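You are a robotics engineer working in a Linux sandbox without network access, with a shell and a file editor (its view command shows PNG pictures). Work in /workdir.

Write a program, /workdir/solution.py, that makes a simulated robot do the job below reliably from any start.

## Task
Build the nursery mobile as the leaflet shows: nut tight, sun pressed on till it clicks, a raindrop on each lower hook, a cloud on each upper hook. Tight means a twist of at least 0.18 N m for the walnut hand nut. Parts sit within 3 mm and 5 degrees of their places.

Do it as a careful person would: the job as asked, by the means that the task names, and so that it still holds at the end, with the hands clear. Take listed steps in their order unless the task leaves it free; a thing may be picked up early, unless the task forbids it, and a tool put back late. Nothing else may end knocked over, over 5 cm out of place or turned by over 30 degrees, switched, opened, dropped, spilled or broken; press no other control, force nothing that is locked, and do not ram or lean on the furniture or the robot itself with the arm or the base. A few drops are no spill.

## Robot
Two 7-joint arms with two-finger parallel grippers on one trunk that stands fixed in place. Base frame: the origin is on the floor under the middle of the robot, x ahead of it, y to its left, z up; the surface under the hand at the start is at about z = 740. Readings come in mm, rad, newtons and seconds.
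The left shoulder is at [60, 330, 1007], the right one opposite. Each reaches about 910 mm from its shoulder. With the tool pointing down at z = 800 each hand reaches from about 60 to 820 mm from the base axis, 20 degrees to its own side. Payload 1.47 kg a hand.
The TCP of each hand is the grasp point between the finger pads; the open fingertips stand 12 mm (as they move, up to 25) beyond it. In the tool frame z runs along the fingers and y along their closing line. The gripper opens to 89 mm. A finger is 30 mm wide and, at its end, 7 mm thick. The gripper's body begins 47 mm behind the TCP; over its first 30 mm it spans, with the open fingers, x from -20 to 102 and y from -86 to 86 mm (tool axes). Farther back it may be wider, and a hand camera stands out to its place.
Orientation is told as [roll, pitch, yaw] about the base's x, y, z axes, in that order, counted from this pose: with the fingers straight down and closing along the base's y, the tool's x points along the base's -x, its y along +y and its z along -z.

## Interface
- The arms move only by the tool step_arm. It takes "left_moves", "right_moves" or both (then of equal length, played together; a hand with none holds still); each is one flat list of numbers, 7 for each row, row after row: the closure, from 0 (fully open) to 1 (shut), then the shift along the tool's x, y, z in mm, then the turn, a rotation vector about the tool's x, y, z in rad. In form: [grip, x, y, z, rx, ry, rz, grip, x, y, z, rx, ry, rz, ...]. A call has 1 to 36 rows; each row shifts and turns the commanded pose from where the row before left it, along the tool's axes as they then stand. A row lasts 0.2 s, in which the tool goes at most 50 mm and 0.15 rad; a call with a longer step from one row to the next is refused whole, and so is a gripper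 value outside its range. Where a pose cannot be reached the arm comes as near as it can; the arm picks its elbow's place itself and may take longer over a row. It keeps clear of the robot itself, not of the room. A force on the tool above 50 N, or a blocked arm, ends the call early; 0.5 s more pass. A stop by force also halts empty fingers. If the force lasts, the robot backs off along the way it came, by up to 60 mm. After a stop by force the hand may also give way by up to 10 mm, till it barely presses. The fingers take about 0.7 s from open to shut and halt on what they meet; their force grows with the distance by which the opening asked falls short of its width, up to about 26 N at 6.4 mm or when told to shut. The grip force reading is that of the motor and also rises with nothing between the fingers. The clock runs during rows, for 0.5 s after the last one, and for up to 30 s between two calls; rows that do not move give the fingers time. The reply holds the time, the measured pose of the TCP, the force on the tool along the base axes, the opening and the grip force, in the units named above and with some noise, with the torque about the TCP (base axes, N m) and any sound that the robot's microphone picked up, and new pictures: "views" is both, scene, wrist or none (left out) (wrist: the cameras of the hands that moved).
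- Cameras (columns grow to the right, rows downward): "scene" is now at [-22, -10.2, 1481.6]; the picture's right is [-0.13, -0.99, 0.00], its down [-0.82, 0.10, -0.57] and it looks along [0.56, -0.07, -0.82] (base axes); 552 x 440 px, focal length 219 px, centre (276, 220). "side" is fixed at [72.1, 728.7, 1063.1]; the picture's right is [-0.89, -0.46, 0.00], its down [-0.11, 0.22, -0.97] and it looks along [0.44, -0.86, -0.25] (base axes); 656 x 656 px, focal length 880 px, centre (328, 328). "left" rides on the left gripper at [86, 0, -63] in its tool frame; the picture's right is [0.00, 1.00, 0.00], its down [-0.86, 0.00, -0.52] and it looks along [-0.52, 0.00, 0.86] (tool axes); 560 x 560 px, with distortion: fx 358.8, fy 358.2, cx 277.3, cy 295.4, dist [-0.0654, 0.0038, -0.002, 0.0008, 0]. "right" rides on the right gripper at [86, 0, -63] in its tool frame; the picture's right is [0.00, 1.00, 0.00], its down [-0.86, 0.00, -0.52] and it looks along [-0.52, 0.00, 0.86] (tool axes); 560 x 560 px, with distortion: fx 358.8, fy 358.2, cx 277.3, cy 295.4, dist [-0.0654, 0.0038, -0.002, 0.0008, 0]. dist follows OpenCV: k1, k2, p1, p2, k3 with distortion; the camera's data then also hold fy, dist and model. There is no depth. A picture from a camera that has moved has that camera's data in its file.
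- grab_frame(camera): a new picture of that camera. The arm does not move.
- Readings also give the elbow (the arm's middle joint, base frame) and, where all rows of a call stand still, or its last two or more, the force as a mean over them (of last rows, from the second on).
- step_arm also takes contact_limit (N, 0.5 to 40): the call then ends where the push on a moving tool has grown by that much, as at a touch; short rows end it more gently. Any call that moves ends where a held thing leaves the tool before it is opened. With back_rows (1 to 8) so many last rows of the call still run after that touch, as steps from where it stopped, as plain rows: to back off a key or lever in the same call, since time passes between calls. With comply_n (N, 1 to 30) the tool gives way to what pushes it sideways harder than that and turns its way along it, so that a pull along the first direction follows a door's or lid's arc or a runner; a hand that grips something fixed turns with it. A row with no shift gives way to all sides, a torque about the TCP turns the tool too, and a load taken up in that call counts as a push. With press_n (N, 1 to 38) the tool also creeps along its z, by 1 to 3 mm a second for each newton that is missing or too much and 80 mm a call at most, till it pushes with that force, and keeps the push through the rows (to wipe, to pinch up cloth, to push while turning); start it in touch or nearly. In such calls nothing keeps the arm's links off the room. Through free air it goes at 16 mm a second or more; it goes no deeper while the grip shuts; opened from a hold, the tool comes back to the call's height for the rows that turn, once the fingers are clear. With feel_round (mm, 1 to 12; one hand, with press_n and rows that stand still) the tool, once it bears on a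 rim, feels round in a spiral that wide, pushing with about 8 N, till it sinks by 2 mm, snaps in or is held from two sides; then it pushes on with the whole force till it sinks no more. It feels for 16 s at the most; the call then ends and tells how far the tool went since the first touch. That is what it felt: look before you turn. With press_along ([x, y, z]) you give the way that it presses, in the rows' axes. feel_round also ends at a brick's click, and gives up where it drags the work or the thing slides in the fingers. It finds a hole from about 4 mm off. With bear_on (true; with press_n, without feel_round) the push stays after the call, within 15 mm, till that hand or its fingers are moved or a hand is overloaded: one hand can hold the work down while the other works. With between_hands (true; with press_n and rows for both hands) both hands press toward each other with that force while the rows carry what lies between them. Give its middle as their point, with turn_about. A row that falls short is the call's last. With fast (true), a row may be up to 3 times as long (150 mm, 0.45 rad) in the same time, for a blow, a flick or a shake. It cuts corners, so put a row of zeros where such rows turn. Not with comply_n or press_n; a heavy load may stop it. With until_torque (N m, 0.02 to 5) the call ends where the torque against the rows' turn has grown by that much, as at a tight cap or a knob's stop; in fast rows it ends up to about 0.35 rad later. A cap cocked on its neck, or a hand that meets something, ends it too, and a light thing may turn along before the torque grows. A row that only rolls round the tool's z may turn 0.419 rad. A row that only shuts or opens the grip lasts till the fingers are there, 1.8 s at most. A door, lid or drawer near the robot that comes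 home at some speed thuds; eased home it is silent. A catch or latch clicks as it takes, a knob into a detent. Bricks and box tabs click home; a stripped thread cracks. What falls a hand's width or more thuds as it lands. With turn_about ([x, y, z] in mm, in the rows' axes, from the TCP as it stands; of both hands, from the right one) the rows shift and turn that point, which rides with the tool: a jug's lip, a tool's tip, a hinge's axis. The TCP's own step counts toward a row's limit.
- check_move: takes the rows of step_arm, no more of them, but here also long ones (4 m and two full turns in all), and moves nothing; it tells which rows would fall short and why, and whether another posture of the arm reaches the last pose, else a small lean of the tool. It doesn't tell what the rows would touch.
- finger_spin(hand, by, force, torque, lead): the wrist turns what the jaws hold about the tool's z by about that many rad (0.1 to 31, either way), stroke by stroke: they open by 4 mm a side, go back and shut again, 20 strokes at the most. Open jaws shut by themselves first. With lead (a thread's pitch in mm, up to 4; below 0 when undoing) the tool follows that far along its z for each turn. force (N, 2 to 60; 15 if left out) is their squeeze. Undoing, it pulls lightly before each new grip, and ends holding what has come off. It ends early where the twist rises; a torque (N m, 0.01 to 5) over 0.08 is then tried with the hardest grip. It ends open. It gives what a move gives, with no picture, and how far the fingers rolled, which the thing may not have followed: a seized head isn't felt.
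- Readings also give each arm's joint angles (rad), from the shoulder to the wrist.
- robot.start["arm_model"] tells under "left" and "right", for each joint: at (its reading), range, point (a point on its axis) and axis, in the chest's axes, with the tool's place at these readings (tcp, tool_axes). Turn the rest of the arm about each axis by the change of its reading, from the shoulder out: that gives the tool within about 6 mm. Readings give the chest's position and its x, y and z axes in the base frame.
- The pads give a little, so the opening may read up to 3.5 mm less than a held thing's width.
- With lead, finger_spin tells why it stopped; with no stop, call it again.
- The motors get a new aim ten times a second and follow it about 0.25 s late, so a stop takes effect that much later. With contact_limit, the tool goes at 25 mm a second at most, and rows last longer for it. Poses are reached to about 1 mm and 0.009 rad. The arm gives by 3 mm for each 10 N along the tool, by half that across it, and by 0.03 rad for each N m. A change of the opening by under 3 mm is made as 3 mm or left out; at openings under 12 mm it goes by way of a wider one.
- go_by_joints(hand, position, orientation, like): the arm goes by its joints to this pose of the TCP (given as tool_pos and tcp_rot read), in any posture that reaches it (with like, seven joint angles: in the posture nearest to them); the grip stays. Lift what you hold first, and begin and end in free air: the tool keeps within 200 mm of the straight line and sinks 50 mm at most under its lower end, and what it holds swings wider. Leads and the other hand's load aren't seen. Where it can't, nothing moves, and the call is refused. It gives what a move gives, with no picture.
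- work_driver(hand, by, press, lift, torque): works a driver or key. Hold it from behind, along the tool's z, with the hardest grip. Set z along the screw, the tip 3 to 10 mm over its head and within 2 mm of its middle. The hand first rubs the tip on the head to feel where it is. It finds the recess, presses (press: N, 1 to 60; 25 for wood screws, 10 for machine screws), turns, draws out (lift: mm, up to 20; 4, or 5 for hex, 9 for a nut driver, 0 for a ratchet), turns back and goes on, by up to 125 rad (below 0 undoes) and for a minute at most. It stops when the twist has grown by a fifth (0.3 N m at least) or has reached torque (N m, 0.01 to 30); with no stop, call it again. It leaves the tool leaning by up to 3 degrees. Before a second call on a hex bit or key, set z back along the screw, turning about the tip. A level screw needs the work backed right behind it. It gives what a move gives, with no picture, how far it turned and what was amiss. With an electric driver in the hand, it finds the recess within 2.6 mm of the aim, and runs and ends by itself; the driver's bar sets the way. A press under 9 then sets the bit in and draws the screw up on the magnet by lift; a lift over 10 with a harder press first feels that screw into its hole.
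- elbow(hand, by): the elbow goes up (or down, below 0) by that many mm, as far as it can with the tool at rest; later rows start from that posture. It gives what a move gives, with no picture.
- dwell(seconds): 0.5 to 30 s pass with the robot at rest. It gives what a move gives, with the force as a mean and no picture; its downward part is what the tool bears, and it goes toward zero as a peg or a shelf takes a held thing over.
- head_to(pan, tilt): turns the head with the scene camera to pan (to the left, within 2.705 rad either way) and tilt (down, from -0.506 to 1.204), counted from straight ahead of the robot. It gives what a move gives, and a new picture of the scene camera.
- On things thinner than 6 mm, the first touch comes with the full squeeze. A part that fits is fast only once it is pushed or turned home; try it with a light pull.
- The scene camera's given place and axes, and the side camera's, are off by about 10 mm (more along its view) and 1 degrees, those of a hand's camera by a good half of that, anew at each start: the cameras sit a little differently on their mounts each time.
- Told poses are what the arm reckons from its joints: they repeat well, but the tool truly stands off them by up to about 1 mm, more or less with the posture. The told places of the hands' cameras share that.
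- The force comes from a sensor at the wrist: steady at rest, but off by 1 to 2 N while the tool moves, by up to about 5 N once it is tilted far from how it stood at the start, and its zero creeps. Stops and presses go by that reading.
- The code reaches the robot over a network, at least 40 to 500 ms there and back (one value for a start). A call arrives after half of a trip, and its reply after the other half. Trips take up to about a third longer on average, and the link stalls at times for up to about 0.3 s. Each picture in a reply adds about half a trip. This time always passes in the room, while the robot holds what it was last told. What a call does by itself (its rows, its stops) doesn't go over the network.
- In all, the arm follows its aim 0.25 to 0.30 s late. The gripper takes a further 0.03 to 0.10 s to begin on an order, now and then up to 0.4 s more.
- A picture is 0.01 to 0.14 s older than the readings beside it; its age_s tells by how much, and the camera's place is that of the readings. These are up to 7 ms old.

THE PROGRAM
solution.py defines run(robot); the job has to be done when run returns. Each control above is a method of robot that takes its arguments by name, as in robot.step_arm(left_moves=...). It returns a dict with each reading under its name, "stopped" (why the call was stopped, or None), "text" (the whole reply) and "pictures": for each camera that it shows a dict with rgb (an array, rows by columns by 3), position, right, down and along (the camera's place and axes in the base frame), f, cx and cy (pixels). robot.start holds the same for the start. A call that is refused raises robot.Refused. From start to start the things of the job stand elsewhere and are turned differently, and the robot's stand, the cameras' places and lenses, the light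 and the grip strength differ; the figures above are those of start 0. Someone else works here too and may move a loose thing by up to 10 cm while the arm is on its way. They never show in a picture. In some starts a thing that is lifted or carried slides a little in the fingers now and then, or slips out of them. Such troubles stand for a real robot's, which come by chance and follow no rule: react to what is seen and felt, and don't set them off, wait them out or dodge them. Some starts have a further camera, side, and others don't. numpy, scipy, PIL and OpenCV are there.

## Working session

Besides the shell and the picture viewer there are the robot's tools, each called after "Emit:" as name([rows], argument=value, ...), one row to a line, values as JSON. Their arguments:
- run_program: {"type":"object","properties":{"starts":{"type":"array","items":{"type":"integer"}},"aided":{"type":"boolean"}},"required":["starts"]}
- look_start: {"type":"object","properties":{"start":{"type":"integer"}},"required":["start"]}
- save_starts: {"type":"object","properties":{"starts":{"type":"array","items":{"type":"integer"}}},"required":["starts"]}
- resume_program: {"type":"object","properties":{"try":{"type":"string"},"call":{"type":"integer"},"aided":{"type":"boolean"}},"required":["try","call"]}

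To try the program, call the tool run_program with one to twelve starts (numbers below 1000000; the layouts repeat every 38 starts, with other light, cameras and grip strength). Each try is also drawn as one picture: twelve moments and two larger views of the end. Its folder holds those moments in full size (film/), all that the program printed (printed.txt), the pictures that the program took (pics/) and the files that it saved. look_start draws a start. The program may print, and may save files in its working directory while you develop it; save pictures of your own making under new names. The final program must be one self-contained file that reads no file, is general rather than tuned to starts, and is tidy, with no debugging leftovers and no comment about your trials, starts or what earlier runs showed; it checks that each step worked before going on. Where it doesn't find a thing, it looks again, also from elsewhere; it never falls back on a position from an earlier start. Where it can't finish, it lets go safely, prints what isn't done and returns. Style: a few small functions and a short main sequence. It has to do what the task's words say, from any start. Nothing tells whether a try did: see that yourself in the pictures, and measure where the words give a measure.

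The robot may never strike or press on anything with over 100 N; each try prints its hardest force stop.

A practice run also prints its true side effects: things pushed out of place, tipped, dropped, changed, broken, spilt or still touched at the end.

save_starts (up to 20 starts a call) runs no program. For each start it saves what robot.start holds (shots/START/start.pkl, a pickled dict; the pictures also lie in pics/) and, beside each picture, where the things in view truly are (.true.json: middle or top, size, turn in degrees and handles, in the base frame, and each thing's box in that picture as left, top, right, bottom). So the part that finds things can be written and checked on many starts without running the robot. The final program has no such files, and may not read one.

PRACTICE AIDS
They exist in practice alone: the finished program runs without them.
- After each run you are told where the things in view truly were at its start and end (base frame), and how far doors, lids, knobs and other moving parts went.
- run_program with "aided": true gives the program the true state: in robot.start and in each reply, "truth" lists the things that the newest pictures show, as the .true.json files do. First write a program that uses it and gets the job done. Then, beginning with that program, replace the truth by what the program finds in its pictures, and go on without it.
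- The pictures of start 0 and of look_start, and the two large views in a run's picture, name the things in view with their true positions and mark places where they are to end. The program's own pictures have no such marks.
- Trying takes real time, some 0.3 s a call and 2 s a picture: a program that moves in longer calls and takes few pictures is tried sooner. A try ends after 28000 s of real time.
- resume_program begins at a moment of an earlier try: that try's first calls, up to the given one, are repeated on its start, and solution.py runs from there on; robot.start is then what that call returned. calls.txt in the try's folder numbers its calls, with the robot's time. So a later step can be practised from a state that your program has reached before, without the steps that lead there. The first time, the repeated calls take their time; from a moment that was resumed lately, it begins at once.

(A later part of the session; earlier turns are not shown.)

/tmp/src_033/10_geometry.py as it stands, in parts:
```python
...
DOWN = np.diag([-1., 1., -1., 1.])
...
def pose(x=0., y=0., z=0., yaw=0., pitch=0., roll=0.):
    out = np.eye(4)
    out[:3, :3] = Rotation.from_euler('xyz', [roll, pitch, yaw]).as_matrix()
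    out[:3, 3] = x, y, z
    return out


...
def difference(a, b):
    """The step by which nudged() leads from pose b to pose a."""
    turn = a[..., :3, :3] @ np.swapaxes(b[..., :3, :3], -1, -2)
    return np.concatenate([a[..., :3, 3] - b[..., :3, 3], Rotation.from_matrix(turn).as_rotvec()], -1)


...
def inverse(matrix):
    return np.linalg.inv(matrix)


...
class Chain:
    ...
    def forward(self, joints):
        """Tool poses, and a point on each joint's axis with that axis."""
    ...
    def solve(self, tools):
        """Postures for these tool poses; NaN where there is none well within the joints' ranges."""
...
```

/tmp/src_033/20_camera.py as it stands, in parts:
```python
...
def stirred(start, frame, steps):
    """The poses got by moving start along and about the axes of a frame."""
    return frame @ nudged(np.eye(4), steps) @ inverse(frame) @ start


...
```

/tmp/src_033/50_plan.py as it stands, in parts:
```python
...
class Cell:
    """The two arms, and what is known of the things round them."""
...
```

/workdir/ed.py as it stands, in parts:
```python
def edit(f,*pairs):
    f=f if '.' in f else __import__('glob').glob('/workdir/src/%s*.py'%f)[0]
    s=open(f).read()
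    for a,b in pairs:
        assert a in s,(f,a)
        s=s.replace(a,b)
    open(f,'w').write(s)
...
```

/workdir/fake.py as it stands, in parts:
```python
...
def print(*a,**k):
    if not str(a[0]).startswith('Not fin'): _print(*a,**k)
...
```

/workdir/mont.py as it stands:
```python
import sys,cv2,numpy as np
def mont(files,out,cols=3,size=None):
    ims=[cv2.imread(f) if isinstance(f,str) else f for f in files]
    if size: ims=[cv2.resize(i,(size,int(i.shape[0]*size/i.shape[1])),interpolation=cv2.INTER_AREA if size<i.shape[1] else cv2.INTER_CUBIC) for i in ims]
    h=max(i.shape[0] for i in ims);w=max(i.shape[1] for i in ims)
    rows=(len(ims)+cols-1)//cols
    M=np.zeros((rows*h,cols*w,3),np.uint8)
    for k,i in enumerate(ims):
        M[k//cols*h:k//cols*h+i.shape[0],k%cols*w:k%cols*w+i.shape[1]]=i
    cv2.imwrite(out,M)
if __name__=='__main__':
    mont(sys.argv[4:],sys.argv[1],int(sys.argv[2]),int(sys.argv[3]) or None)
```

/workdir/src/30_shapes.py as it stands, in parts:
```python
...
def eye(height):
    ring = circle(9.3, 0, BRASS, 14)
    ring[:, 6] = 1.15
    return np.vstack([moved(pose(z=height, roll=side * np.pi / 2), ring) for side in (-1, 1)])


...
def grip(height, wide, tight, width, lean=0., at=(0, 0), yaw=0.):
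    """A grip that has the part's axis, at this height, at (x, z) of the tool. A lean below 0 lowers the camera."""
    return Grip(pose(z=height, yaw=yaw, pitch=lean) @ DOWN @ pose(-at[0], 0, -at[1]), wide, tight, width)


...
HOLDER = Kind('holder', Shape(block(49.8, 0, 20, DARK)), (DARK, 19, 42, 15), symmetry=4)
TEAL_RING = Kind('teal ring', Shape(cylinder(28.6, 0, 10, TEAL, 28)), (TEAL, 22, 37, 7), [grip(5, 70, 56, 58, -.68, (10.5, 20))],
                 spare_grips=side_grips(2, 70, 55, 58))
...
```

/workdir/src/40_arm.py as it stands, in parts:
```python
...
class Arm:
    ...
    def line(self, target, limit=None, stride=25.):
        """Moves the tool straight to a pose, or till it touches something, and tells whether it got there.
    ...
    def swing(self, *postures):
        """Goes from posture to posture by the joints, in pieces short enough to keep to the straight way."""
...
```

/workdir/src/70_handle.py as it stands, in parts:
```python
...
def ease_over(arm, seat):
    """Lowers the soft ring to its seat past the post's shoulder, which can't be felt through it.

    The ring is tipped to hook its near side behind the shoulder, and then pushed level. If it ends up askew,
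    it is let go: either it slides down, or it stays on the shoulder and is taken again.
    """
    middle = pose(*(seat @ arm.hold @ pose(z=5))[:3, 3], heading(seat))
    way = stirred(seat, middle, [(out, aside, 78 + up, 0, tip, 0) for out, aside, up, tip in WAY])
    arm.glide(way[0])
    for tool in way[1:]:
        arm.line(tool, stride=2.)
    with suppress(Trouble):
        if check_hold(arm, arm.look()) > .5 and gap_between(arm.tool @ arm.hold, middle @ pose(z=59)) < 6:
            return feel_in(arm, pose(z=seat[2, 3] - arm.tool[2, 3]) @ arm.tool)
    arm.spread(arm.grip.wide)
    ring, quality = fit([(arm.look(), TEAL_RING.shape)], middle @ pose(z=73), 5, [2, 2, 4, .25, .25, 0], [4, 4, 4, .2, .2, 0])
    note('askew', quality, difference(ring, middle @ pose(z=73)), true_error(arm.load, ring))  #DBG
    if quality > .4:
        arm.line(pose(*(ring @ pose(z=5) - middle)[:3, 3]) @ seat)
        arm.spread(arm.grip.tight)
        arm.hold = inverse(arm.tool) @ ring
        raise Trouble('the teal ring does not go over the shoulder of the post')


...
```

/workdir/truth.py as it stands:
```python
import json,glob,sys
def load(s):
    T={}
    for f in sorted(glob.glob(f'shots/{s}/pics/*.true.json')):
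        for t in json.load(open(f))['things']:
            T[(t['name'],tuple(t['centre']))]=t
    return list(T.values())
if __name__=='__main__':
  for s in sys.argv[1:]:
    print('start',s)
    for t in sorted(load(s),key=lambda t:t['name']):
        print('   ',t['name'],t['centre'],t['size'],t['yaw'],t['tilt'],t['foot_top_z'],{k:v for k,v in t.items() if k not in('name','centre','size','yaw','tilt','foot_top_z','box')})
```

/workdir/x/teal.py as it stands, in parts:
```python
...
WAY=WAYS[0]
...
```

```bash
cd /workdir; cat dev.py build.py ed.py; cat x/teal.py; cat fake.py
```

```text
import pickle,time,os,traceback
np.set_printoptions(precision=2,suppress=True,linewidth=250)
RESUME=None      # (run folder, step index)
STOP_AFTER=999
CAP=2200
class Capped(Exception): pass
import collections
PLANS=collections.deque(maxlen=8)
D=dict(calls=0,step=0,rec=0,truth=[],time=0.,robot=None,skip=0)
NAMES={'blue felt raindrop':DROP,'white felt cloud':CLOUD,'teal felt ring':TEAL_RING,'red spacer ring':RED_RING,'yellow felt sun':SUN,'mobile post':POST,'large hook cross':LARGE_CROSS,'small hook cross':SMALL_CROSS,'white spacer sleeve':SLEEVE,'walnut hand nut':NUT}
HALF={DROP:32,CLOUD:27.5,TEAL_RING:5,RED_RING:5,SUN:15,POST:103.5,LARGE_CROSS:9,SMALL_CROSS:9,SLEEVE:22,NUT:7}
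def fmt(x):
    if isinstance(x,(float,np.floating)): return '%.2f'%x
    if isinstance(x,np.ndarray) and x.shape==(6,): return str(np.r_[x[:3],np.degrees(x[3:])].round(1)).replace('  ',' ')
    if isinstance(x,np.ndarray) and x.shape==(1,): return '%.2f'%x[0]
    if isinstance(x,np.ndarray): return str(x.round(1)).replace('  ',' ')
    if isinstance(x,list): return '['+' '.join(fmt(y) for y in x)+']'
    return str(x)
def note(*a):
    with open('notes.txt','a') as f: f.write('%d %.0fs '%(D['calls'],D['time'])+' '.join(fmt(x) for x in a)+'\n')
def pack(x):
    if isinstance(x,View):
        pic={k:v for k,v in x.picture.items() if k!='rgb'}; pic['png']=cv2.imencode('.png',x.picture['rgb'])[1]
        return dict(view=1,pic=pic,tool=x.tool,mount=inverse(x.tool)@x.camera,gap=x.gap)
    if isinstance(x,Shape): return x.probes
    if isinstance(x,list): return [pack(y) for y in x]
    return x
def record(tag,**k):
    D['rec']+=1
    pickle.dump(dict({a:pack(b) for a,b in k.items()},truth=D['truth'],calls=D['calls']),open('rec_%03d_%s.pkl'%(D['calls'],tag),'wb'))
def true_error(part,where):
    T=[t for t in D['truth'] if NAMES.get(t['name']) is part.kind]
    if not T: return ''
    c=carried(where,HALF[part.kind]*UP[None])[0]; t=min(T,key=lambda t:size(c-t['centre'])); per=360/max(part.kind.symmetry,1)
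    return 'TRUE e%s yaw %.0f tilt %.0f/%s'%(fmt(c-t['centre']),(np.degrees(heading(where))-t['yaw']+per/2)%per-per/2 if part.kind.symmetry else 0,np.degrees(tilt(where)),t['tilt'])
def compare(cell):
    for p in cell.parts:
        if not p.mounted: note('  ',p.kind.name,'LOST' if p.pose is None else (fmt(p.pose[:3,3]),true_error(p,p.pose)))
class Watched:
    def __init__(s,robot):
        s.robot,s.Refused=robot,robot.Refused; s.start=dict(robot.start); s.see(s.start)
        if RESUME:
            old=pickle.load(open('/workdir/runs/%s/state_%02d.pkl'%RESUME,'rb')); s.start={**old['start'],**s.start}; D['old']=old; D['calls']=old['calls']
        D['start']={k:s.start[k] for k in('arm_model','chest position')}
    def see(s,r):
        D['time']=r.get('time',0); new=r.get('truth') or []
        D['truth']=new+[t for t in D['truth'] if not any(n['name']==t['name'] and (size(np.subtract(n['centre'],t['centre']))<12 or NAMES.get(n['name']) not in(DROP,CLOUD)) for n in new)]
    def __getattr__(s,name):
        def call(**k):
            D['calls']+=1
            if D['time']>CAP: raise Capped()
            r=getattr(s.robot,name)(**k); s.see(r)
            if r.get('stopped') and 'as much as was asked' not in r['stopped']: note('STOP',name,r['stopped'][:110])
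            if r.get('heard'): note('HEARD',r['heard'])
            return r
        return call
def watched(robot): return Watched(robot)
def things(cell): return [cell.base,cell.holder,*cell.parts]
def begin(cell,step,arguments):
    D['step']+=1
    if RESUME and D['step']==1:
        old=D['old']; cell.frame=old['frame']
        for p,(w,m) in zip(things(cell),old['parts']): p.pose,p.mounted=w,m
        for a,(m,o) in zip(cell.arms,old['arms']): a.mount,a.opening=m,o
    if RESUME and D['step']<RESUME[1]: return True
    if D['step']>STOP_AFTER: return True
    pickle.dump(dict(calls=D['calls'],start=D['start'],frame=cell.frame,parts=[(p.pose,p.mounted) for p in things(cell)],arms=[(a.mount,a.opening) for a in cell.arms]),open('state_%02d.pkl'%D['step'],'wb'))
    note('=== STEP',D['step'],step.__name__,*[getattr(a,'name',a) for a in arguments])
def finish(cell): note('=== END','cpu %.0f'%time.process_time())
_run=run
def run(robot):
    try: _run(robot)
    except Capped: print('CAPPED'); note('=== CAPPED','cpu %.0f'%time.process_time())
TRIES=4
_attempt=attempt
def attempt(cell,step,*a):
    try: _attempt(cell,step,*a)
    except Trouble as e:
        note('GAVE UP',e)
        if step is not hang and step is not tighten and step is not press_sun: raise
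import glob,sys,re
def source(debug=True,files=None):
    out=''
    for f in sorted(glob.glob('/workdir/src/*.py')):
        if files and not any(f.split('/')[-1].startswith(x) for x in files): continue
        for l in open(f):
            if l.rstrip().endswith('#DBG') and not debug: continue
            out+=l
    return out
if __name__=='__main__':
    mode=sys.argv[1]
    if mode=='final': s=source(False)
    else:
        s=source(True)+'\n\n'+open('/workdir/dev.py').read()
        if mode!='dev': s+='\n\n'+open(mode).read()
    open('/workdir/solution.py','w').write(s)
def edit(f,*pairs):
    f=f if '.' in f else __import__('glob').glob('/workdir/src/%s*.py'%f)[0]
    s=open(f).read()
    for a,b in pairs:
        assert a in s,(f,a)
        s=s.replace(a,b)
    open(f,'w').write(s)
def between(f,a,b,new):
    f=f if '.' in f else __import__('glob').glob('/workdir/src/%s*.py'%f)[0]
    s=open(f).read(); i=s.index(a); j=s.index(b,i) if b else len(s)
    open(f,'w').write(s[:i]+new+s[j:])
WAYS=[[(3.5,0,8,.22),(3.5,0,0,.22),(-3.5,0,-3,.22),(-2.5,0,-8,0),(-2.5,0,-14,0)],
      [(3.5,0,8,0),(3.5,0,0,0),(-3.5,0,-4,0),(-2.5,0,-8,0),(-2.5,0,-14,0)],
      [(3.5,0,8,.22),(3.5,0,0,.22),(1.5,.9,-1,.22),(0,-.9,-1.5,.22),(-1.5,.9,-2,.2),(-2.5,-.9,-2.5,.18),(-3.5,.9,-3.5,.1),(-3.5,-.9,-4.5,.05),(-2.5,0,-8,0),(-2.5,0,-14,0)],
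      [(3.5,0,8,.3),(3.5,0,-1,.3),(-3.5,0,-1.5,.3),(-3.5,0,-4,0),(-2.5,0,-14,0)]]
WAY=WAYS[0]
CAP=900
def T(name): return next(t for t in D['truth'] if t['name']==name)
def _run(robot):
    global WAY
    robot=watched(robot); cell=Cell(robot)
    attempt(cell,find_base); attempt(cell,survey); attempt(cell,stack,POST)
    rnd=np.random.default_rng(int(robot.start['left_tool_pos'][0]*10)); n=rnd.integers(4)
    def trials(cell):
        global WAY
        nonlocal n
        kind=TEAL_RING; below,shape,height=landmark(cell)
        plan=fetch(cell,kind,from_above(below.pose@pose(z=20),187+65),cell.mobile())
        arm,goal=plan.arm,inverse(below.pose)@plan.way[-1]
        views=cell.look_twice(arm,plan.way[0]@inverse(arm.hold),below.pose[:3,3]); check_hold(arm,views[-1]); track(cell,below,views,shape,height,3 if len(views)>1 else .3)
        arm.glide(pose(z=193)@below.pose@goal@inverse(arm.hold)); trail=list(arm.trail)+[arm.tool]
        while True:
            n+=1; WAY=WAYS[n%4]; seat=below.pose@goal@inverse(arm.hold); F=pose(yaw=heading(seat))
            arm.trail=list(trail); arm.line(pose(z=92)@seat,5.); arm.look()
            nat=(np.subtract(T('teal felt ring')['centre'],T('mobile post')['centre'])-[0,0,776+92-854])@F[:3,:3]
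            if T('mobile post')['centre'][2]>856: note('POST LIFTED'); raise Capped()
            err=rnd.uniform(-1,1,3)*[3,1.1,1]; head=['TRIAL',n%4,'err',err,'nat',nat,'gap',arm.gap,'tilt0',T('teal felt ring')['tilt']]
            try: ease_over(arm,pose(*F[:3,:3]@err)@seat)
            except Trouble: note(*head,'STUCK'); raise
            clean=arm.opening<60; arm.spread(70.); arm.line(seat,5.); arm.look()
            note(*head,'CLEAN' if clean else 'ASKEW',T('teal felt ring')['centre'][2],T('mobile post')['centre'])
            if T('teal felt ring')['centre'][2]>778: raise Capped()
            seat=below.pose@goal@arm.grip.tool; arm.line(seat,5.); arm.spread(56.); arm.hold=inverse(arm.tool)@below.pose@goal; learn_hold(arm)
    global TRIES
    TRIES=20
    attempt(cell,trials)
def run(robot):
    try: _run(robot)
    except Capped: print('CAPPED')
import build,sys,pickle,time,os,traceback
exec(build.source()+open('dev.py').read())
from truth import load
S0=pickle.load(open('shots/0/start.pkl','rb'))
VERB=os.environ.get('V')
OUT=[]
def note(*a):
    OUT.append(' '.join(fmt(x) for x in a))
    if VERB: print(OUT[-1])
def record(*a,**k): pass
class Fake:
    Refused=KeyError
    def __init__(s):
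        s.start=S0; s.ch={a:Chain(S0['arm_model'][a],np.array(S0['chest position'])) for a in('left','right')}
        s.q={a:np.array(S0[a+'_joint angles']) for a in s.ch}; s.T={a:s.ch[a].forward(s.q[a])[0][0] for a in s.ch}; s.g={a:89 for a in s.ch}; s.n=0
    def reply(s,stopped=None):
        r=dict(stopped=stopped,text='rose to the torque',heard='snap' if s.press else None,time=0); s.n+=1; s.press=False
        for a in s.ch:
            r[a+'_tool_pos']=s.T[a][:3,3]; r[a+'_tcp_rot']=Rotation.from_matrix((s.T[a]@DOWN)[:3,:3]).as_euler('xyz'); r[a+'_joint angles']=s.q[a]; r[a+'_wrist_force']=[0,0,0]
            r[a+'_finger_gap']=s.g[a]
        return r
    press=False
    def go_by_joints(s,hand,position,orientation,like):
        s.q[hand]=np.array(like); s.T[hand]=s.ch[hand].forward(s.q[hand])[0][0]; return s.reply()
    def finger_spin(s,hand,**k): return {**s.reply(),"fingers rolled":38}
    def step_arm(s,**k):
        a='left' if 'left_moves' in k else 'right'; rows=np.reshape(k[a+'_moves'],(-1,7)); s.press='press_n' in k
        for r in rows: s.T[a]=s.T[a]@nudged(np.eye(4),r[1:])[0]
        s.g[a]=89*(1-rows[-1,0])
        if s.g[a]==0 and s.width: s.g[a]=s.width
        q=s.ch[a].solve(s.T[a])[0]
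        if np.isnan(q).any(): note('UNREACHABLE',a,s.T[a][:3,3])
        else: s.q[a]=q
        return s.reply('as much as was asked' if k.get('contact_limit')==3. and s.g[a]<1 else None)
    width=0
def setup(cell,s):
    T=load(s)
    b=np.array([t for t in T if t['name']=='mobile post'][0]['centre'][:2])-[118,107]
    cell.frame=cell.base.pose=pose(*b,747,-.024); cell.holder.pose=pose(*(b+[118,107]),747,-.024)
    for t in T:
        k=NAMES[t['name']]; p=next(p for p in cell.parts if p.kind is k and p.pose is None)
        p.pose=pose(*t['centre'][:2],t['foot_top_z'][0],np.radians(t['yaw']))
        if k is SMALL_CROSS: p.pose[2,3]=747
        if t['tilt']>45:
            p.pose=pose(*t['centre'],np.radians((t['yaw']+90)%180-90))@pose(roll=np.radians(t['tilt']))@pose(z=-HALF[k])
        elif t['tilt']>3: p.pose[2,3]=747
    for a in cell.arms: a.swing(a.chain.solve(a.rest)[0])
def find_base(cell): setup(cell,START)
def survey(cell):
    left, right = cell.arms; P=[p.pose for p in cell.parts]
    for p in cell.parts: p.pose=None
    for arm,x,y in [(right, 50, -120), (right, 50, -320), (right, -120, -320), (right, -120, -120),(left, -120, 60), (left, -100, 230), (left, 80, 230), (left, 50, 40)]:
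        cell.look_at((cell.frame @ pose(x , y ))[:3, 3], 330, arm)
    for p,w in zip(cell.parts,P): p.pose=w
def check_hold(*a): pass
def learn_hold(*a): pass
def track(*a): pass
def ease_over(cell,arm,rim):
    arm.glide(rim); cell.look_at((arm.tool@arm.hold)[:3,3]+40*UP,220,cell.other(arm)); o=cell.other(arm); e=unit((o.tool@o.mount)[:3,3]-(arm.tool@arm.hold)[:3,3]); note("across",arm.side,"zen %.0f az %.0f"%(np.degrees(np.arccos(e[2])),np.degrees(np.arccos(unit(e[:2])@unit(arm.tool[:2,2]))))); cell.park(o); return np.eye(4)
def confirm(*a): pass
def refit(part,views): return part.pose,1.
Arm.look=lambda s:None
def begin(cell,step,arguments): note('===',step.__name__,*[getattr(a,'name',a) for a in arguments])
def watched(r): return r
_print=print
def print(*a,**k):
    if not str(a[0]).startswith('Not fin'): _print(*a,**k)
import warnings; warnings.simplefilter('ignore')
_pick=pick
def pick(cell,plan):
    R.width=plan.grip.width; _pick(cell,plan); R.width=0
def attempt(cell,step,*a):
    begin(cell,step,a)
    try: step(cell,*a)
    except Trouble as e:
        note('TROUBLE',step.__name__,*[getattr(x,'name',x) for x in a],e)
        if os.environ.get('P'):
            for p in list(PLANS)[-2:]: print('PLAN',p[0],p[1].round(),round(p[2]),p[3],p[4].round().tolist(),p[5].round())
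        if step is not hang: raise
        for arm in cell.arms: arm.load=None; arm.trail=[]; arm.swing(arm.chain.solve(arm.rest)[0])
for START in (range(int(sys.argv[1]),int(sys.argv[2])) if len(sys.argv)>2 else [int(sys.argv[1])]):
    OUT.clear(); R=Fake(); t0=time.time()
    try: run(R)
    except Exception: traceback.print_exc()
    W=[float(o.split('worth ')[1].split()[0]) for o in OUT if o.startswith('pick')]
    print(START,'calls',R.n,'picks',len(W),'low',sorted(W)[:4],'%.0fs'%(time.time()-t0),[o[:90] for o in OUT if 'TROUBLE' in o or 'UNREACH' in o or (os.environ.get('G') and o.startswith(os.environ['G']))],flush=True)
```

```bash
cd /workdir; ls runs | tail -30
```

```text
031_start5
031_start6
031_start7
031_start8
031_start9
032_start39
033_start17
033_start18
033_start22
033_start23
033_start25
033_start26
033_start28
033_start29
033_start30
033_start32
033_start33
033_start36
034_start17
034_start18
034_start22
034_start23
034_start26
034_start28
034_start29
034_start30
034_start33
034_start36
034_start39
034_start43
```

```bash
cd /workdir; F='grep -v "identify\|POSTURE\|^[0-9]* [0-9]*s    "'; grep -v "identify\|^[0-9]* [0-9]*s    " runs/034_start26/notes.txt | sed -n 1,60p | cut -c1-260; sed -n 108,116p runs/034_start26/calls.txt | cut -c1-500
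```

```text
0 0s === STEP 1 find_base
16 26s calibrate left 0.92 [ 0.3 1.7 -0.6 0.3 0.6 -0.7]
28 44s calibrate right 0.93 [ 9.3 -4. -14.3 -0.1  0.2  0.1]
30 49s base [410.6 -7.3 747.3] [0.71 0.35 0.08 0.18 0.19 0.11 0.15 0.12]
39 65s aim left [409.7 -8. 771. ] bias [-2.2 0. -0. ] spread [-2.30 0.20 -2.10 0.00 -2.30 -0.10] [-1.59 -0.44 -1.33]
49 84s POSTURE [ 0.7 -0.  0.  1.9 0.  1.3 2.1] [ 0.6 -0.  0.2 1.9 0.  1.3 2.1]
50 84s aim right [409.9 -7.9 771. ] bias [-1.9 -0.4 -0. ] spread [-1.80 -0.30 -2.00 -0.40 -1.80 -0.40] [-1.53 -0.69 -1.00]
50 84s === STEP 2 survey
68 111s === STEP 3 stack post
68 111s pick post left [527.4 99.5 749.2] worth 14.84 grip 0
74 134s   seen post 0.64 [527.6 99.4 749.1] [ 0.2 -0. -0.1 -0.  0. -1.7] TRUE e[-0.4 0.4 0.6] yaw -2 tilt 0/0
77 141s   shut 10.10 [ 0.1 -0.3 0.3] [-0.4 -0.  0.2 -0.  0.1 0. ]
78 142s   learn 0.61 0.64 [-0.5 0.3 0. -0.1 -0.1 -0. ] TRUE e[-0.7 0.6 -0.2] yaw -0 tilt 0/0
81 149s POSTURE [0.8 0. 0. 1.9 0. 1.2 2. ] [ 0.6 0.  0.2 1.9 -0.  1.2 2.1]
83 153s POSTURE [ 0.8 0.  0.  1.9 -0.  1.2 0.7] [ 0.6 0.  0.2 1.9 -0.  1.2 0.8]
84 154s hold post 10.10 0.59 slid 0.59 [ 0.3 -0.2 0.1 0.1 0.2 0. ] TRUE e[-0.4 0.7 0.5] yaw 0 tilt 0/0
84 154s track base 0.78 [409.8 -7.7 748.1] [ 0.1 0.3 1.1 -0.  0. -0. ]
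86 160s   tap [0. 0.] short 0.00 [-0.9 0.6 3.8]
90 168s confirm post 0.58 [-4.8 0.2 -0.1 0.  1.3 -2.5] TRUE e[-0.2 0.3 0.5] yaw -0 tilt 0/0
90 168s === STEP 4 trials
90 168s aside teal ring [514.8 239.1 747. ] 15.22 [228.7 -64.5 747. ]
90 168s pick teal ring left [514.8 239.1 747. ] worth 14.88 grip body
97 181s   seen teal ring 0.93 [515.9 239.7 746.8] [ 1.1 0.6 -0.2 -0. -0. -0. ] TRUE e[-0.1 -0.3 -0.2] yaw 0 tilt 0/0
100 187s   shut 55.10 [-0.5 0.  0.4] [-0.5 0.  0.6 0.  0.2 0. ]
101 188s   learn 0.76 0.83 [-0.6 0.  0.  0.  0.1 0. ] TRUE e[-0.2 0.2 -0. ] yaw 0 tilt 0/0
109 208s   seen teal ring 0.85 [229.2 -64.7 746.3] [ 0.9 -1. -0.1 -0. -0.  0. ] TRUE e[ 0.2 0.3 -0.7] yaw 0 tilt 0/0
109 208s pick teal ring left [229.2 -64.7 746.3] worth 15.24 grip 0
113 211s TROUBLE go_by_joints was refused: it found no way there; nothing moved
131 240s aside sun [523. -22. 746.8] 14.90 [534.9 259.7 747. ]
131 240s pick sun left [523. -22. 746.8] worth 14.19 grip 0
137 253s   seen sun 0.76 [523. -22.3 747. ] [-0. -0.3 0.2 -0. -0. -1.1] TRUE e[-0.  0.7 -0. ] yaw -1 tilt 0/0
140 260s   shut 40.00 [-0.2 -0.4 1.2] [ 0.6 0.  0.4 -0. -0.1 0. ]
141 260s   learn 0.55 0.77 [ 0.8 -0.  0.  0.  0. -0. ] TRUE e[-0.5 0.1 0.5] yaw -0 tilt 0/0
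148 278s   seen sun 0.70 [535.3 259.9 746.5] [ 0.4 1.6 -0.1 -0.  0.  2.8] TRUE e[ 0.3 -0.1 -0.5] yaw 3 tilt 0/0
148 278s pick teal ring left [229.2 -64.7 746.3] worth 15.24 grip 0
153 286s TROUBLE go_by_joints was refused: it found no way there; nothing moved
172 317s pick teal ring left [229.2 -64.7 746.3] worth 15.24 grip 0
175 325s POSTURE [ 1.2 -0.1 0.  2.3 -0.  0.9 -0.4] [ 1. -0.1 0.2 2.3 0.  0.9 -0.4]
177 326s TROUBLE go_by_joints was refused: it found no way there; nothing moved
195 354s pick teal ring left [229.2 -64.7 746.3] worth 15.24 grip 0
200 362s TROUBLE go_by_joints was refused: it found no way there; nothing moved
218 391s pick teal ring left [229.2 -64.7 746.3] worth 15.24 grip 0
221 399s POSTURE [ 1.2 -0.1 0.  2.3 -0.  0.9 -0.4] [ 1. -0.1 0.1 2.3 0.  0.9 -0.4]
223 401s TROUBLE go_by_joints was refused: it found no way there; nothing moved
241 428s pick teal ring left [229.2 -64.7 746.3] worth 15.24 grip 0
244 436s POSTURE [ 1.2 -0.1 0.  2.3 -0.  0.9 -0.4] [ 1. -0.1 0.2 2.3 0.  0.9 -0.4]
246 437s TROUBLE go_by_joints was refused: it found no way there; nothing moved
264 466s pick teal ring left [229.2 -64.7 746.3] worth 15.24 grip 0
267 473s POSTURE [ 1.2 -0.1 0.  2.3 -0.  0.9 -0.4] [ 1. -0.1 0.2 2.3 0.  0.9 -0.4]
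269 474s TROUBLE go_by_joints was refused: it found no way there; nothing moved
287 501s pick teal ring left [229.2 -64.7 746.3] worth 15.24 grip 0
292 509s TROUBLE go_by_joints was refused: it found no way there; nothing moved
310 536s pick teal ring left [229.2 -64.7 746.3] worth 15.24 grip 0
313 544s POSTURE [ 1.2 -0.1 0.  2.3 -0.  0.9 -0.4] [ 1. -0.1 0.2 2.3 0.  0.9 -0.4]
315 546s TROUBLE go_by_joints was refused: it found no way there; nothing moved
333 578s pick teal ring left [229.2 -64.7 746.3] worth 15.24 grip 0
336 585s POSTURE [ 1.2 -0.1 0.  2.3 -0.  0.9 -0.4] [ 1. -0.1 0.2 2.3 0.  0.9 -0.4]
338 587s TROUBLE go_by_joints was refused: it found no way there; nothing moved
356 619s pick teal ring left [229.2 -64.7 746.3] worth 15.24 grip 0
359 626s POSTURE [ 1.2 -0.1 0.  2.3 -0.  0.9 -0.4] [ 1. -0.1 0.2 2.3 0.  0.9 -0.4]
108 207.0 s step_arm
109 207.9 s step_arm
110 209.3 s step_arm
111 210.5 s go_by_joints
112 211.4 s step_arm
113 214.0 s go_by_joints
114 215.7 s go_by_joints
115 216.6 s step_arm
116 218.9 s go_by_joints
```

```bash
cd /workdir; cat t22.py; cat off.py; ls runs/034_start26 | head -30; python - <<'E'
import pickle
S=pickle.load(open('shots/0/start.pkl','rb'))
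import numpy as np
np.set_printoptions(precision=3,suppress=True)
for k in('left','right'): print(k,S['arm_model'][k])
E
```

```text
# replays a step offline from a saved state, printing the postures of each swing
import sys,os
src=open('fake.py').read().split('for START in')[0]
exec(src)
run_,idx=sys.argv[1],int(sys.argv[2])
old=pickle.load(open('runs/%s/state_%02d.pkl'%(run_,idx),'rb'))
R=Fake(); R.start={**S0,**old['start']}; R.ch={a:Chain(R.start['arm_model'][a],np.array(R.start['chest position'])) for a in('left','right')}
cell=Cell(R); cell.frame=old['frame']
for p,(w,m) in zip(things(cell),old['parts']): p.pose,p.mounted=w,m
for a,(m,o) in zip(cell.arms,old['arms']): a.mount,a.opening=m,o; a.swing(a.chain.solve(a.rest)[0])
if os.environ.get('PRE'): exec(os.environ['PRE'])
_sw=Arm.swing
def sw(s,*ps):
    for p in ps:
        T,P,_=s.chain.forward(p); print(s.side,'q',p.round(2),'tcp',T[0,:3,3].round(),'z',T[0,:3,2].round(2),'x',T[0,:3,0].round(2),'elbow',P[0,3].round(),'wrist',P[0,4].round(),P[0,6].round())
    _sw(s,*ps)
Arm.swing=sw
VERB=1
exec(sys.argv[3])
import build,pickle,glob,time,sys
from mont import mont
exec(build.source()+open('/workdir/dev.py').read())
QUIET=[]
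def note(*a):
    if a[0] not in QUIET: print(' '.join(fmt(x) for x in a))
def unpack(v):
    pic=dict(v['pic'],rgb=cv2.imdecode(v['pic']['png'],1)); return View(pic,v['tool'],v['mount'],v['gap'])
M=pickle.load(open('/workdir/mounts.pkl','rb'))
S0=pickle.load(open('/workdir/shots/0/start.pkl','rb'))
class Rb: start=S0
np.set_printoptions(precision=2,suppress=True,linewidth=170)
def draw(v,sights_poses,box=None,f=3,pad=18,out=None):
    P=[]
    for sh,T in sights_poses:
        s,o,seen=v.outline(sh,T[None]); P.append(np.c_[s[0],unit(o[0])][seen[0]])
    P=np.vstack(P)
    if box is None:
        if not len(P): return np.zeros((out or 100,out or 100,3),np.uint8)
        c=(P[:,:2].min(0)+P[:,:2].max(0))/2; h=min(279,np.ptp(P[:,:2],axis=0).max()/2+pad); c=np.clip(c,h,559-h); box=np.r_[c-h,c+h].astype(int)
    if out: f=out/(box[2]-box[0])
    im=cv2.resize(np.ascontiguousarray(v.picture['rgb'][box[1]:box[3],box[0]:box[2],::-1]),None,fx=f,fy=f,interpolation=cv2.INTER_CUBIC)
    for x,y,nx,ny in P:
        a=(np.array([x,y])-box[:2]+.5)*f-.5; t=np.array([-ny,nx])*3
        cv2.line(im,tuple(((a-t)*16).astype(int).tolist()),tuple(((a+t)*16).astype(int).tolist()),(255,0,255),1,cv2.LINE_AA,4)
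    return cv2.resize(im,(out,out)) if out else im
def label(im,t): cv2.putText(im,t,(3,12),0,.42,(0,0,255),1); return im
LOGS=sorted(glob.glob('/workdir/runs/02[01]*/log.pkl'))
calls.txt
film
film.png
notes.txt
pics
printed.txt
rec_068_survey.pkl
rec_074_pick.pkl
rec_078_learn.pkl
rec_084_hold.pkl
rec_084_track.pkl
rec_090_confirm.pkl
rec_097_pick.pkl
rec_101_learn.pkl
rec_109_pick.pkl
rec_131_survey.pkl
rec_137_pick.pkl
rec_141_learn.pkl
rec_148_pick.pkl
rec_172_survey.pkl
rec_195_survey.pkl
rec_218_survey.pkl
rec_241_survey.pkl
rec_264_survey.pkl
rec_287_survey.pkl
rec_310_survey.pkl
rec_333_survey.pkl
rec_356_survey.pkl
rec_379_survey.pkl
rec_402_survey.pkl
left {'at': [0.69621, -0.22044, -0.02304, 2.01184, -0.00524, 1.35001, -2.4672], 'range': [[-3.05433, 3.05433], [-2.02458, 2.05949], [-3.05433, 3.05433], [-0.05236, 3.15905], [-3.05433, 3.05433], [-1.65806, 3.10669], [-3.05433, 3.05433]], 'point': [[60.0, 330.0, 0.0], [60.0, 330.0, 0.0], [10.8, 371.1, 285.9], [50.9, 339.2, 297.4], [325.4, 120.1, 298.1], [325.4, 120.1, 298.1], [384.7, 72.6, 201.1]], 'axis': [[0.0, 0.0, -1.0], [0.6413, 0.7673, 0.0], [0.1678, -0.1403, -0.9758], [0.6238, 0.7816, -0.0051], [-0.762, 0.6096, 0.2188], [0.6247, 0.7808, 0.0001], [-0.0003, 0.0001, 1.0]], 'slides': [False, False, False, False, False, False, False], 'tcp': [384.8, 72.6, 51.3], 'tool_axes': [[-1.0, 0.0003, -0.0003], [0.0003, 1.0, -0.0001], [0.0003, -0.0001, -1.0]]}
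right {'at': [-1.31703, -0.57404, 0.91368, 2.04273, 0.44611, 1.4837, 2.60997], 'range': [[-3.05433, 3.05433], [-2.02458, 2.05949], [-3.05433, 3.05433], [-0.05236, 3.15905], [-3.05433, 3.05433], [-1.65806, 3.10669], [-3.05433, 3.05433]], 'point': [[60.0, -330.0, 0.0], [60.0, -330.0, 0.0], [20.0, -176.0, 246.0], [67.0, -191.6, 263.4], [383.5, -338.5, 303.5], [383.5, -338.5, 303.5], [449.1, -377.0, 206.6]], 'axis': [[0.0, 0.0, 1.0], [0.968, 0.2511, 0.0], [-0.1364, 0.5257, 0.8397], [0.4243, 0.7969, -0.43], [0.8593, -0.5041, -0.0863], [0.506, 0.8625, -0.0002], [0.0005, -0.0005, -1.0]], 'slides': [False, False, False, False, False, False, False], 'tcp': [449.2, -377.1, 56.8], 'tool_axes': [[-1.0, -0.0012, -0.0005], [-0.0012, 1.0, -0.0005], [0.0005, -0.0005, -1.0]]}
```

```bash
cd /workdir; export OMP_NUM_THREADS=1; python - <<'E'
from ed import *
edit('70',("""    way = stirred(seat, middle, [(out, aside, 78 + up, 0, tip, 0) for out, aside, up, tip in WAY])
""","""    steps = ((3.5, 0, 86, .22), (3.5, 0, 78, .22), (1.5, .9, 77, .22), (0, -.9, 76.5, .22), (-1.5, .9, 76, .2),
             (-2.5, -.9, 75.5, .18), (-3.5, .9, 74.5, .1), (-3.5, -.9, 73.5, .05), (-2.5, 0, 70, 0), (-2.5, 0, 64, 0))
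    way = stirred(seat, middle, [(out, aside, up, 0, tip, 0) for out, aside, up, tip in steps])
"""))
edit('30',("grip(5, 70, 56, 58, -.68","grip(5, 70, 55.5, 58, -.68"))
E
PRE="cell.first(TEAL_RING).pose=pose(229.2,-64.7,746.3)" python t22.py 034_start26 4 "
def find_again(*a): pass
below,shape,height=landmark(cell)
plan=fetch(cell,TEAL_RING,from_above(below.pose@pose(z=20),187+65),cell.mobile())
" 2>&1 | cut -c1-250
```

```text
pick teal ring left [229.2 -64.7 746.3] worth 15.22 grip 0
left q [ 1.17 -0.05  0.    2.29 -0.    0.9   0.12] tcp [229. -66. 904.] z [ 0. -0. -1.] x [ 0.5  -0.87  0.  ] elbow [  75.  295. 1302.] wrist [ 199.    4. 1151.] [ 229.  -66. 1054.]
left q [ 1.57  0.33  0.    2.07 -0.64  1.19 -0.69] tcp [181. -91. 836.] z [ 0.55  0.31 -0.78] x [-0.68 -0.38 -0.63] elbow [  61.  185. 1267.] wrist [  62. -102. 1065.] [  99. -137.  952.]
left q [ 1.46 -0.1   0.    2.68 -1.29  0.61 -0.95] tcp [179. -44. 836.] z [ 0.58 -0.24 -0.78] x [-0.72  0.3  -0.63] elbow [  63.  306. 1304.] wrist [  91.   60. 1055.] [ 92.  -8. 952.]
  shut 55.50 [0 0 0] [ 0. 0. 0. -0. 0. -0.]
```

```bash
cd /workdir; ls runs/034_start26/film | head -20; cat mont.py
```

```text
00_0s.png
01_39s.png
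02_73s.png
03_96s.png
04_149s.png
05_216s.png
06_301s.png
07_418s.png
08_582s.png
09_682s.png
10_798s.png
11_901s.png
import sys,cv2,numpy as np
def mont(files,out,cols=3,size=None):
    ims=[cv2.imread(f) if isinstance(f,str) else f for f in files]
    if size: ims=[cv2.resize(i,(size,int(i.shape[0]*size/i.shape[1])),interpolation=cv2.INTER_AREA if size<i.shape[1] else cv2.INTER_CUBIC) for i in ims]
    h=max(i.shape[0] for i in ims);w=max(i.shape[1] for i in ims)
    rows=(len(ims)+cols-1)//cols
    M=np.zeros((rows*h,cols*w,3),np.uint8)
    for k,i in enumerate(ims):
        M[k//cols*h:k//cols*h+i.shape[0],k%cols*w:k%cols*w+i.shape[1]]=i
    cv2.imwrite(out,M)
if __name__=='__main__':
    mont(sys.argv[4:],sys.argv[1],int(sys.argv[2]),int(sys.argv[3]) or None)
```

View /workdir/runs/034_start26/film.png

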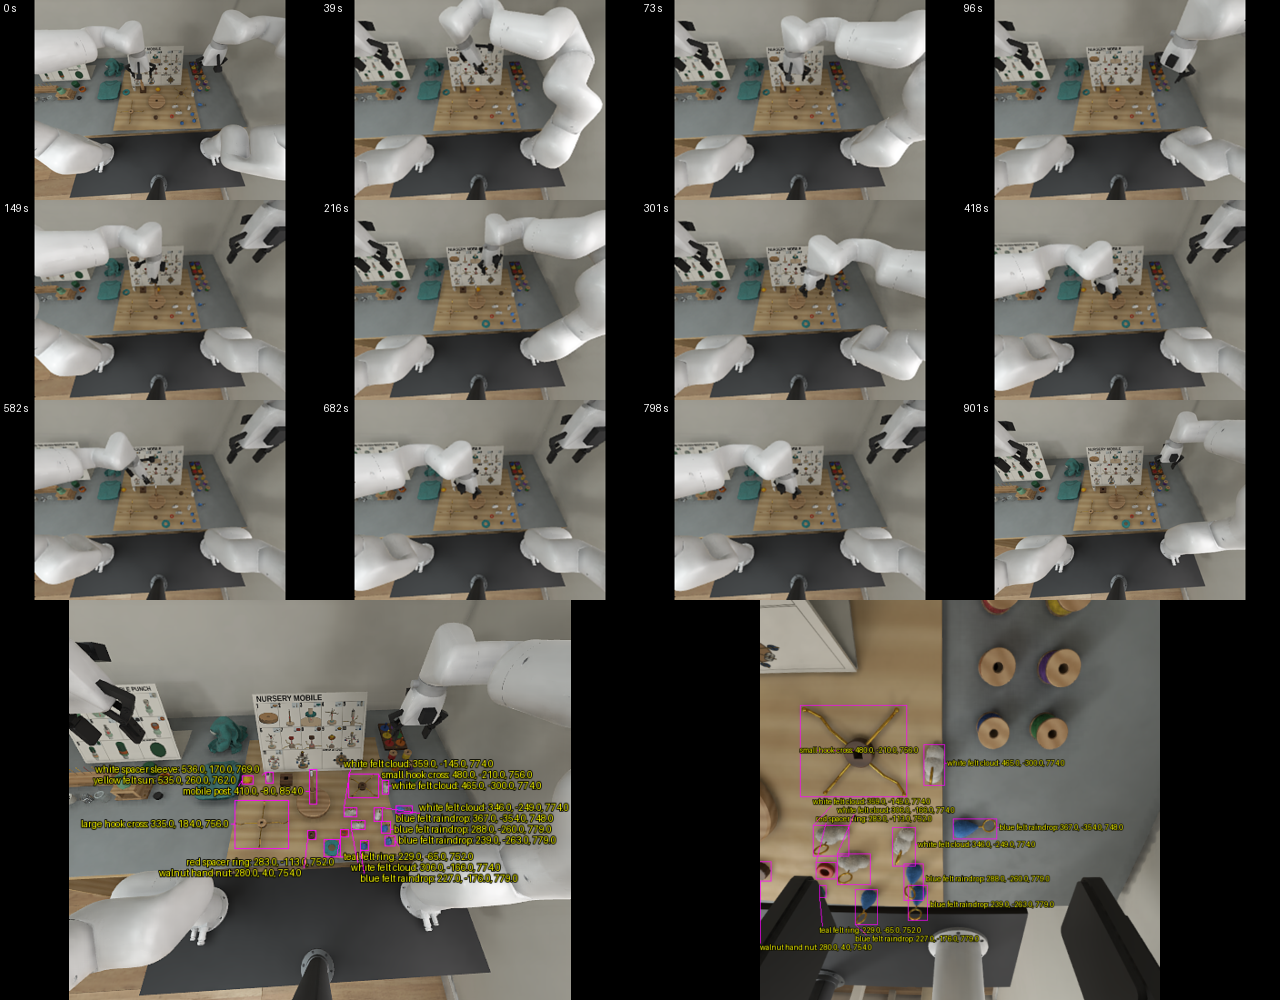

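```bash
cd /workdir; cat > x/mast.py <<'E'
def run(robot):
    cell=Cell(robot)
    for arm in cell.arms: arm.line(pose(z=max(0, 1100 - arm.tool[2, 3])) @ arm.tool, stride=40.)
    for arm in cell.arms: arm.swing(arm.chain.solve(arm.rest)[0])
    arm=cell.arms[0]
    for y,z,yaw,lean in((-8,880,-.39,-.68),(60,880,-.39,-.68),(-80,880,0,-.68),(0,900,np.pi,0),(0,900,np.pi/2,0)):
        T=pose(300,y,z,yaw,lean)@DOWN
        q=arm.chain.solve(T)[0]
        if np.isnan(q).any(): print('nan'); continue
        arm.swing(q)
        step=np.r_[np.array([-10,0,0])@T[:3,:3],0,0,0]
        r=robot.check_move(left_moves=np.tile(np.r_[0,step],30).tolist())
        print(y,z,yaw,lean,T[:3,2].round(2),r['text'][:700]); print()
E
python build.py x/mast.py
```

```text
(no output)
```

Emit:
run_program(starts=[26])

```text
start 26: the program ran to its end; ended at 27 s after 19 calls; force stops 0; side effects: none; picture: runs/035_start26/film.png
truly, at the start (base frame, mm): mobile post middle [528.0, 99.0, 852.0], turned -91.0 degrees; teal felt ring middle [516.0, 240.0, 752.0], turned -91.0 degrees; large hook cross middle [335.0, 184.0, 756.0], turned -91.0 degrees; white spacer sleeve middle [536.0, 170.0, 769.0], turned -73.0 degrees; small hook cross middle [480.0, -210.0, 756.0], turned -91.0 degrees; red spacer ring middle [283.0, -113.0, 752.0], turned 176.0 degrees; blue felt raindrop middle [288.0, -260.0, 779.0], turned 43.0 degrees; white felt cloud middle [306.0, -166.0, 774.0], turned -91.0 degrees; blue felt raindrop middle [367.0, -354.0, 748.0], turned -176.0 degrees; white felt cloud middle [359.0, -145.0, 774.0], turned -83.0 degrees; blue felt raindrop middle [227.0, -176.0, 779.0], turned -61.0 degrees; white felt cloud middle [465.0, -300.0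, 774.0], turned 172.0 degrees; blue felt raindrop middle [239.0, -263.0, 779.0], turned -91.0 degrees; white felt cloud middle [346.0, -249.0, 774.0], turned 152.0 degrees; walnut hand nut middle [280.0, 4.0, 754.0], turned -138.0 degrees; yellow felt sun middle [523.0, -23.0, 762.0], turned 60.0 degrees
truly, at the end (base frame, mm): mobile post middle [528.0, 99.0, 852.0], turned -91.0 degrees; teal felt ring middle [516.0, 240.0, 752.0], turned -91.0 degrees; large hook cross middle [335.0, 184.0, 756.0], turned -91.0 degrees; white spacer sleeve middle [536.0, 170.0, 769.0], turned -73.0 degrees; small hook cross middle [480.0, -210.0, 756.0], turned -91.0 degrees; red spacer ring middle [283.0, -113.0, 752.0], turned 176.0 degrees; blue felt raindrop middle [288.0, -260.0, 779.0], turned 43.0 degrees; white felt cloud middle [306.0, -166.0, 774.0], turned -91.0 degrees; blue felt raindrop middle [367.0, -354.0, 748.0], turned -176.0 degrees; white felt cloud middle [359.0, -145.0, 774.0], turned -83.0 degrees; blue felt raindrop middle [227.0, -176.0, 779.0], turned -61.0 degrees; white felt cloud middle [465.0, -300.0, 774.0], turned 172.0 degrees; blue felt raindrop middle [239.0, -263.0, 779.0], turned -91.0 degrees; white felt cloud middle [346.0, -249.0, 774.0], turned 152.0 degrees; walnut hand nut middle [280.0, 4.0, 754.0], turned -138.0 degrees; yellow felt sun middle [523.0, -23.0, 762.0], turned 60.0 degrees
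-8 880 -0.39 -0.68 [ 0.58 -0.24 -0.78] left hand would fall short: row 22, 23, 24, 25, 26, 27, 28, 29, 30 (row 22: the arm would meet the robot's body; short by 6.0 mm and 0.0 rad; no clear posture reaches the last pose from here; it does with the tool turned by [-0.122, 0.454, -0.227] rad about the base axes)

60 880 -0.39 -0.68 [ 0.58 -0.24 -0.78] left hand would fall short: row 30 (row 30: the arm would meet the robot's body; short by 6.0 mm and 0.0 rad; no clear posture reaches the last pose from here; it does with the tool turned by [-0.192, 0.07, -0.157] rad about the base axes)

-80 880 0 -0.68 [ 0.63  0.   -0.78] left hand would fall short: row 23, 24, 25, 26, 27, 28, 29, 30 (row 23: the arm would meet the robot's body; short by 10.0 mm and 0.0 rad; no clear posture reaches the last pose from here; it does with the tool turned by [0.14, 0.192, 0.122] rad about the base axes)

0 900 3.141592653589793 0 [ 0.  0. -1.] every row is in reach

0 900 1.5707963267948966 0 [ 0.  0. -1.] left hand would fall short: row 29, 30 (row 29: the arm would meet the robot's body; short by 5.0 mm and 0.0 rad; no clear posture reaches the last pose from here; it does with the tool turned by [-0.192, 0.192, 0.0] rad about the base axes)
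```

```bash
cd /workdir; cat > x/mast.py <<'E'
def run(robot):
    cell=Cell(robot)
    for arm in cell.arms: arm.line(pose(z=max(0, 1100 - arm.tool[2, 3])) @ arm.tool, stride=40.)
    for arm in cell.arms: arm.swing(arm.chain.solve(arm.rest)[0])
    arm=cell.arms[0]
    a=np.array([1.17,-0.05,0,2.29,0,.9,.12]); b=np.array([1.57,.33,0,2.07,-.64,1.19,-.69]); c=np.array([1.46,-.1,0,2.68,-1.29,.61,-.95])
    for g in(b,c):
      arm.swing(a)
      for f in(1,.9,.8,.7,.6,.5,.4):
        q=a+f*(g-a); T,P,_=arm.chain.forward(q)
        step=difference(inverse(arm.tool)@T[0],np.eye(4))
        print(f,T[0,:3,3].round(),P[0,4].round(),robot.check_move(left_moves=np.r_[0,step].tolist())['text'][:200])
        try: arm.swing(q); print('ok',arm.joints); break
        except Trouble as e: print(e)
    for yaw in (0,np.pi/2,np.pi):
      for x in (200,150,100,50,0):
        for z in (900,):
          T=pose(x,0,z,yaw)@DOWN; q=arm.chain.solve(T)[0]
          if np.isnan(q).any(): print(yaw,x,'nan'); continue
          try: arm.swing(q); print(yaw,x,z,'ok',q.round(2),arm.chain.forward(q)[1][0,4].round())
          except Trouble as e: print(yaw,x,z,e,q.round(2),arm.chain.forward(q)[1][0,4].round())
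E
python build.py x/mast.py
```

```text
(no output)
```

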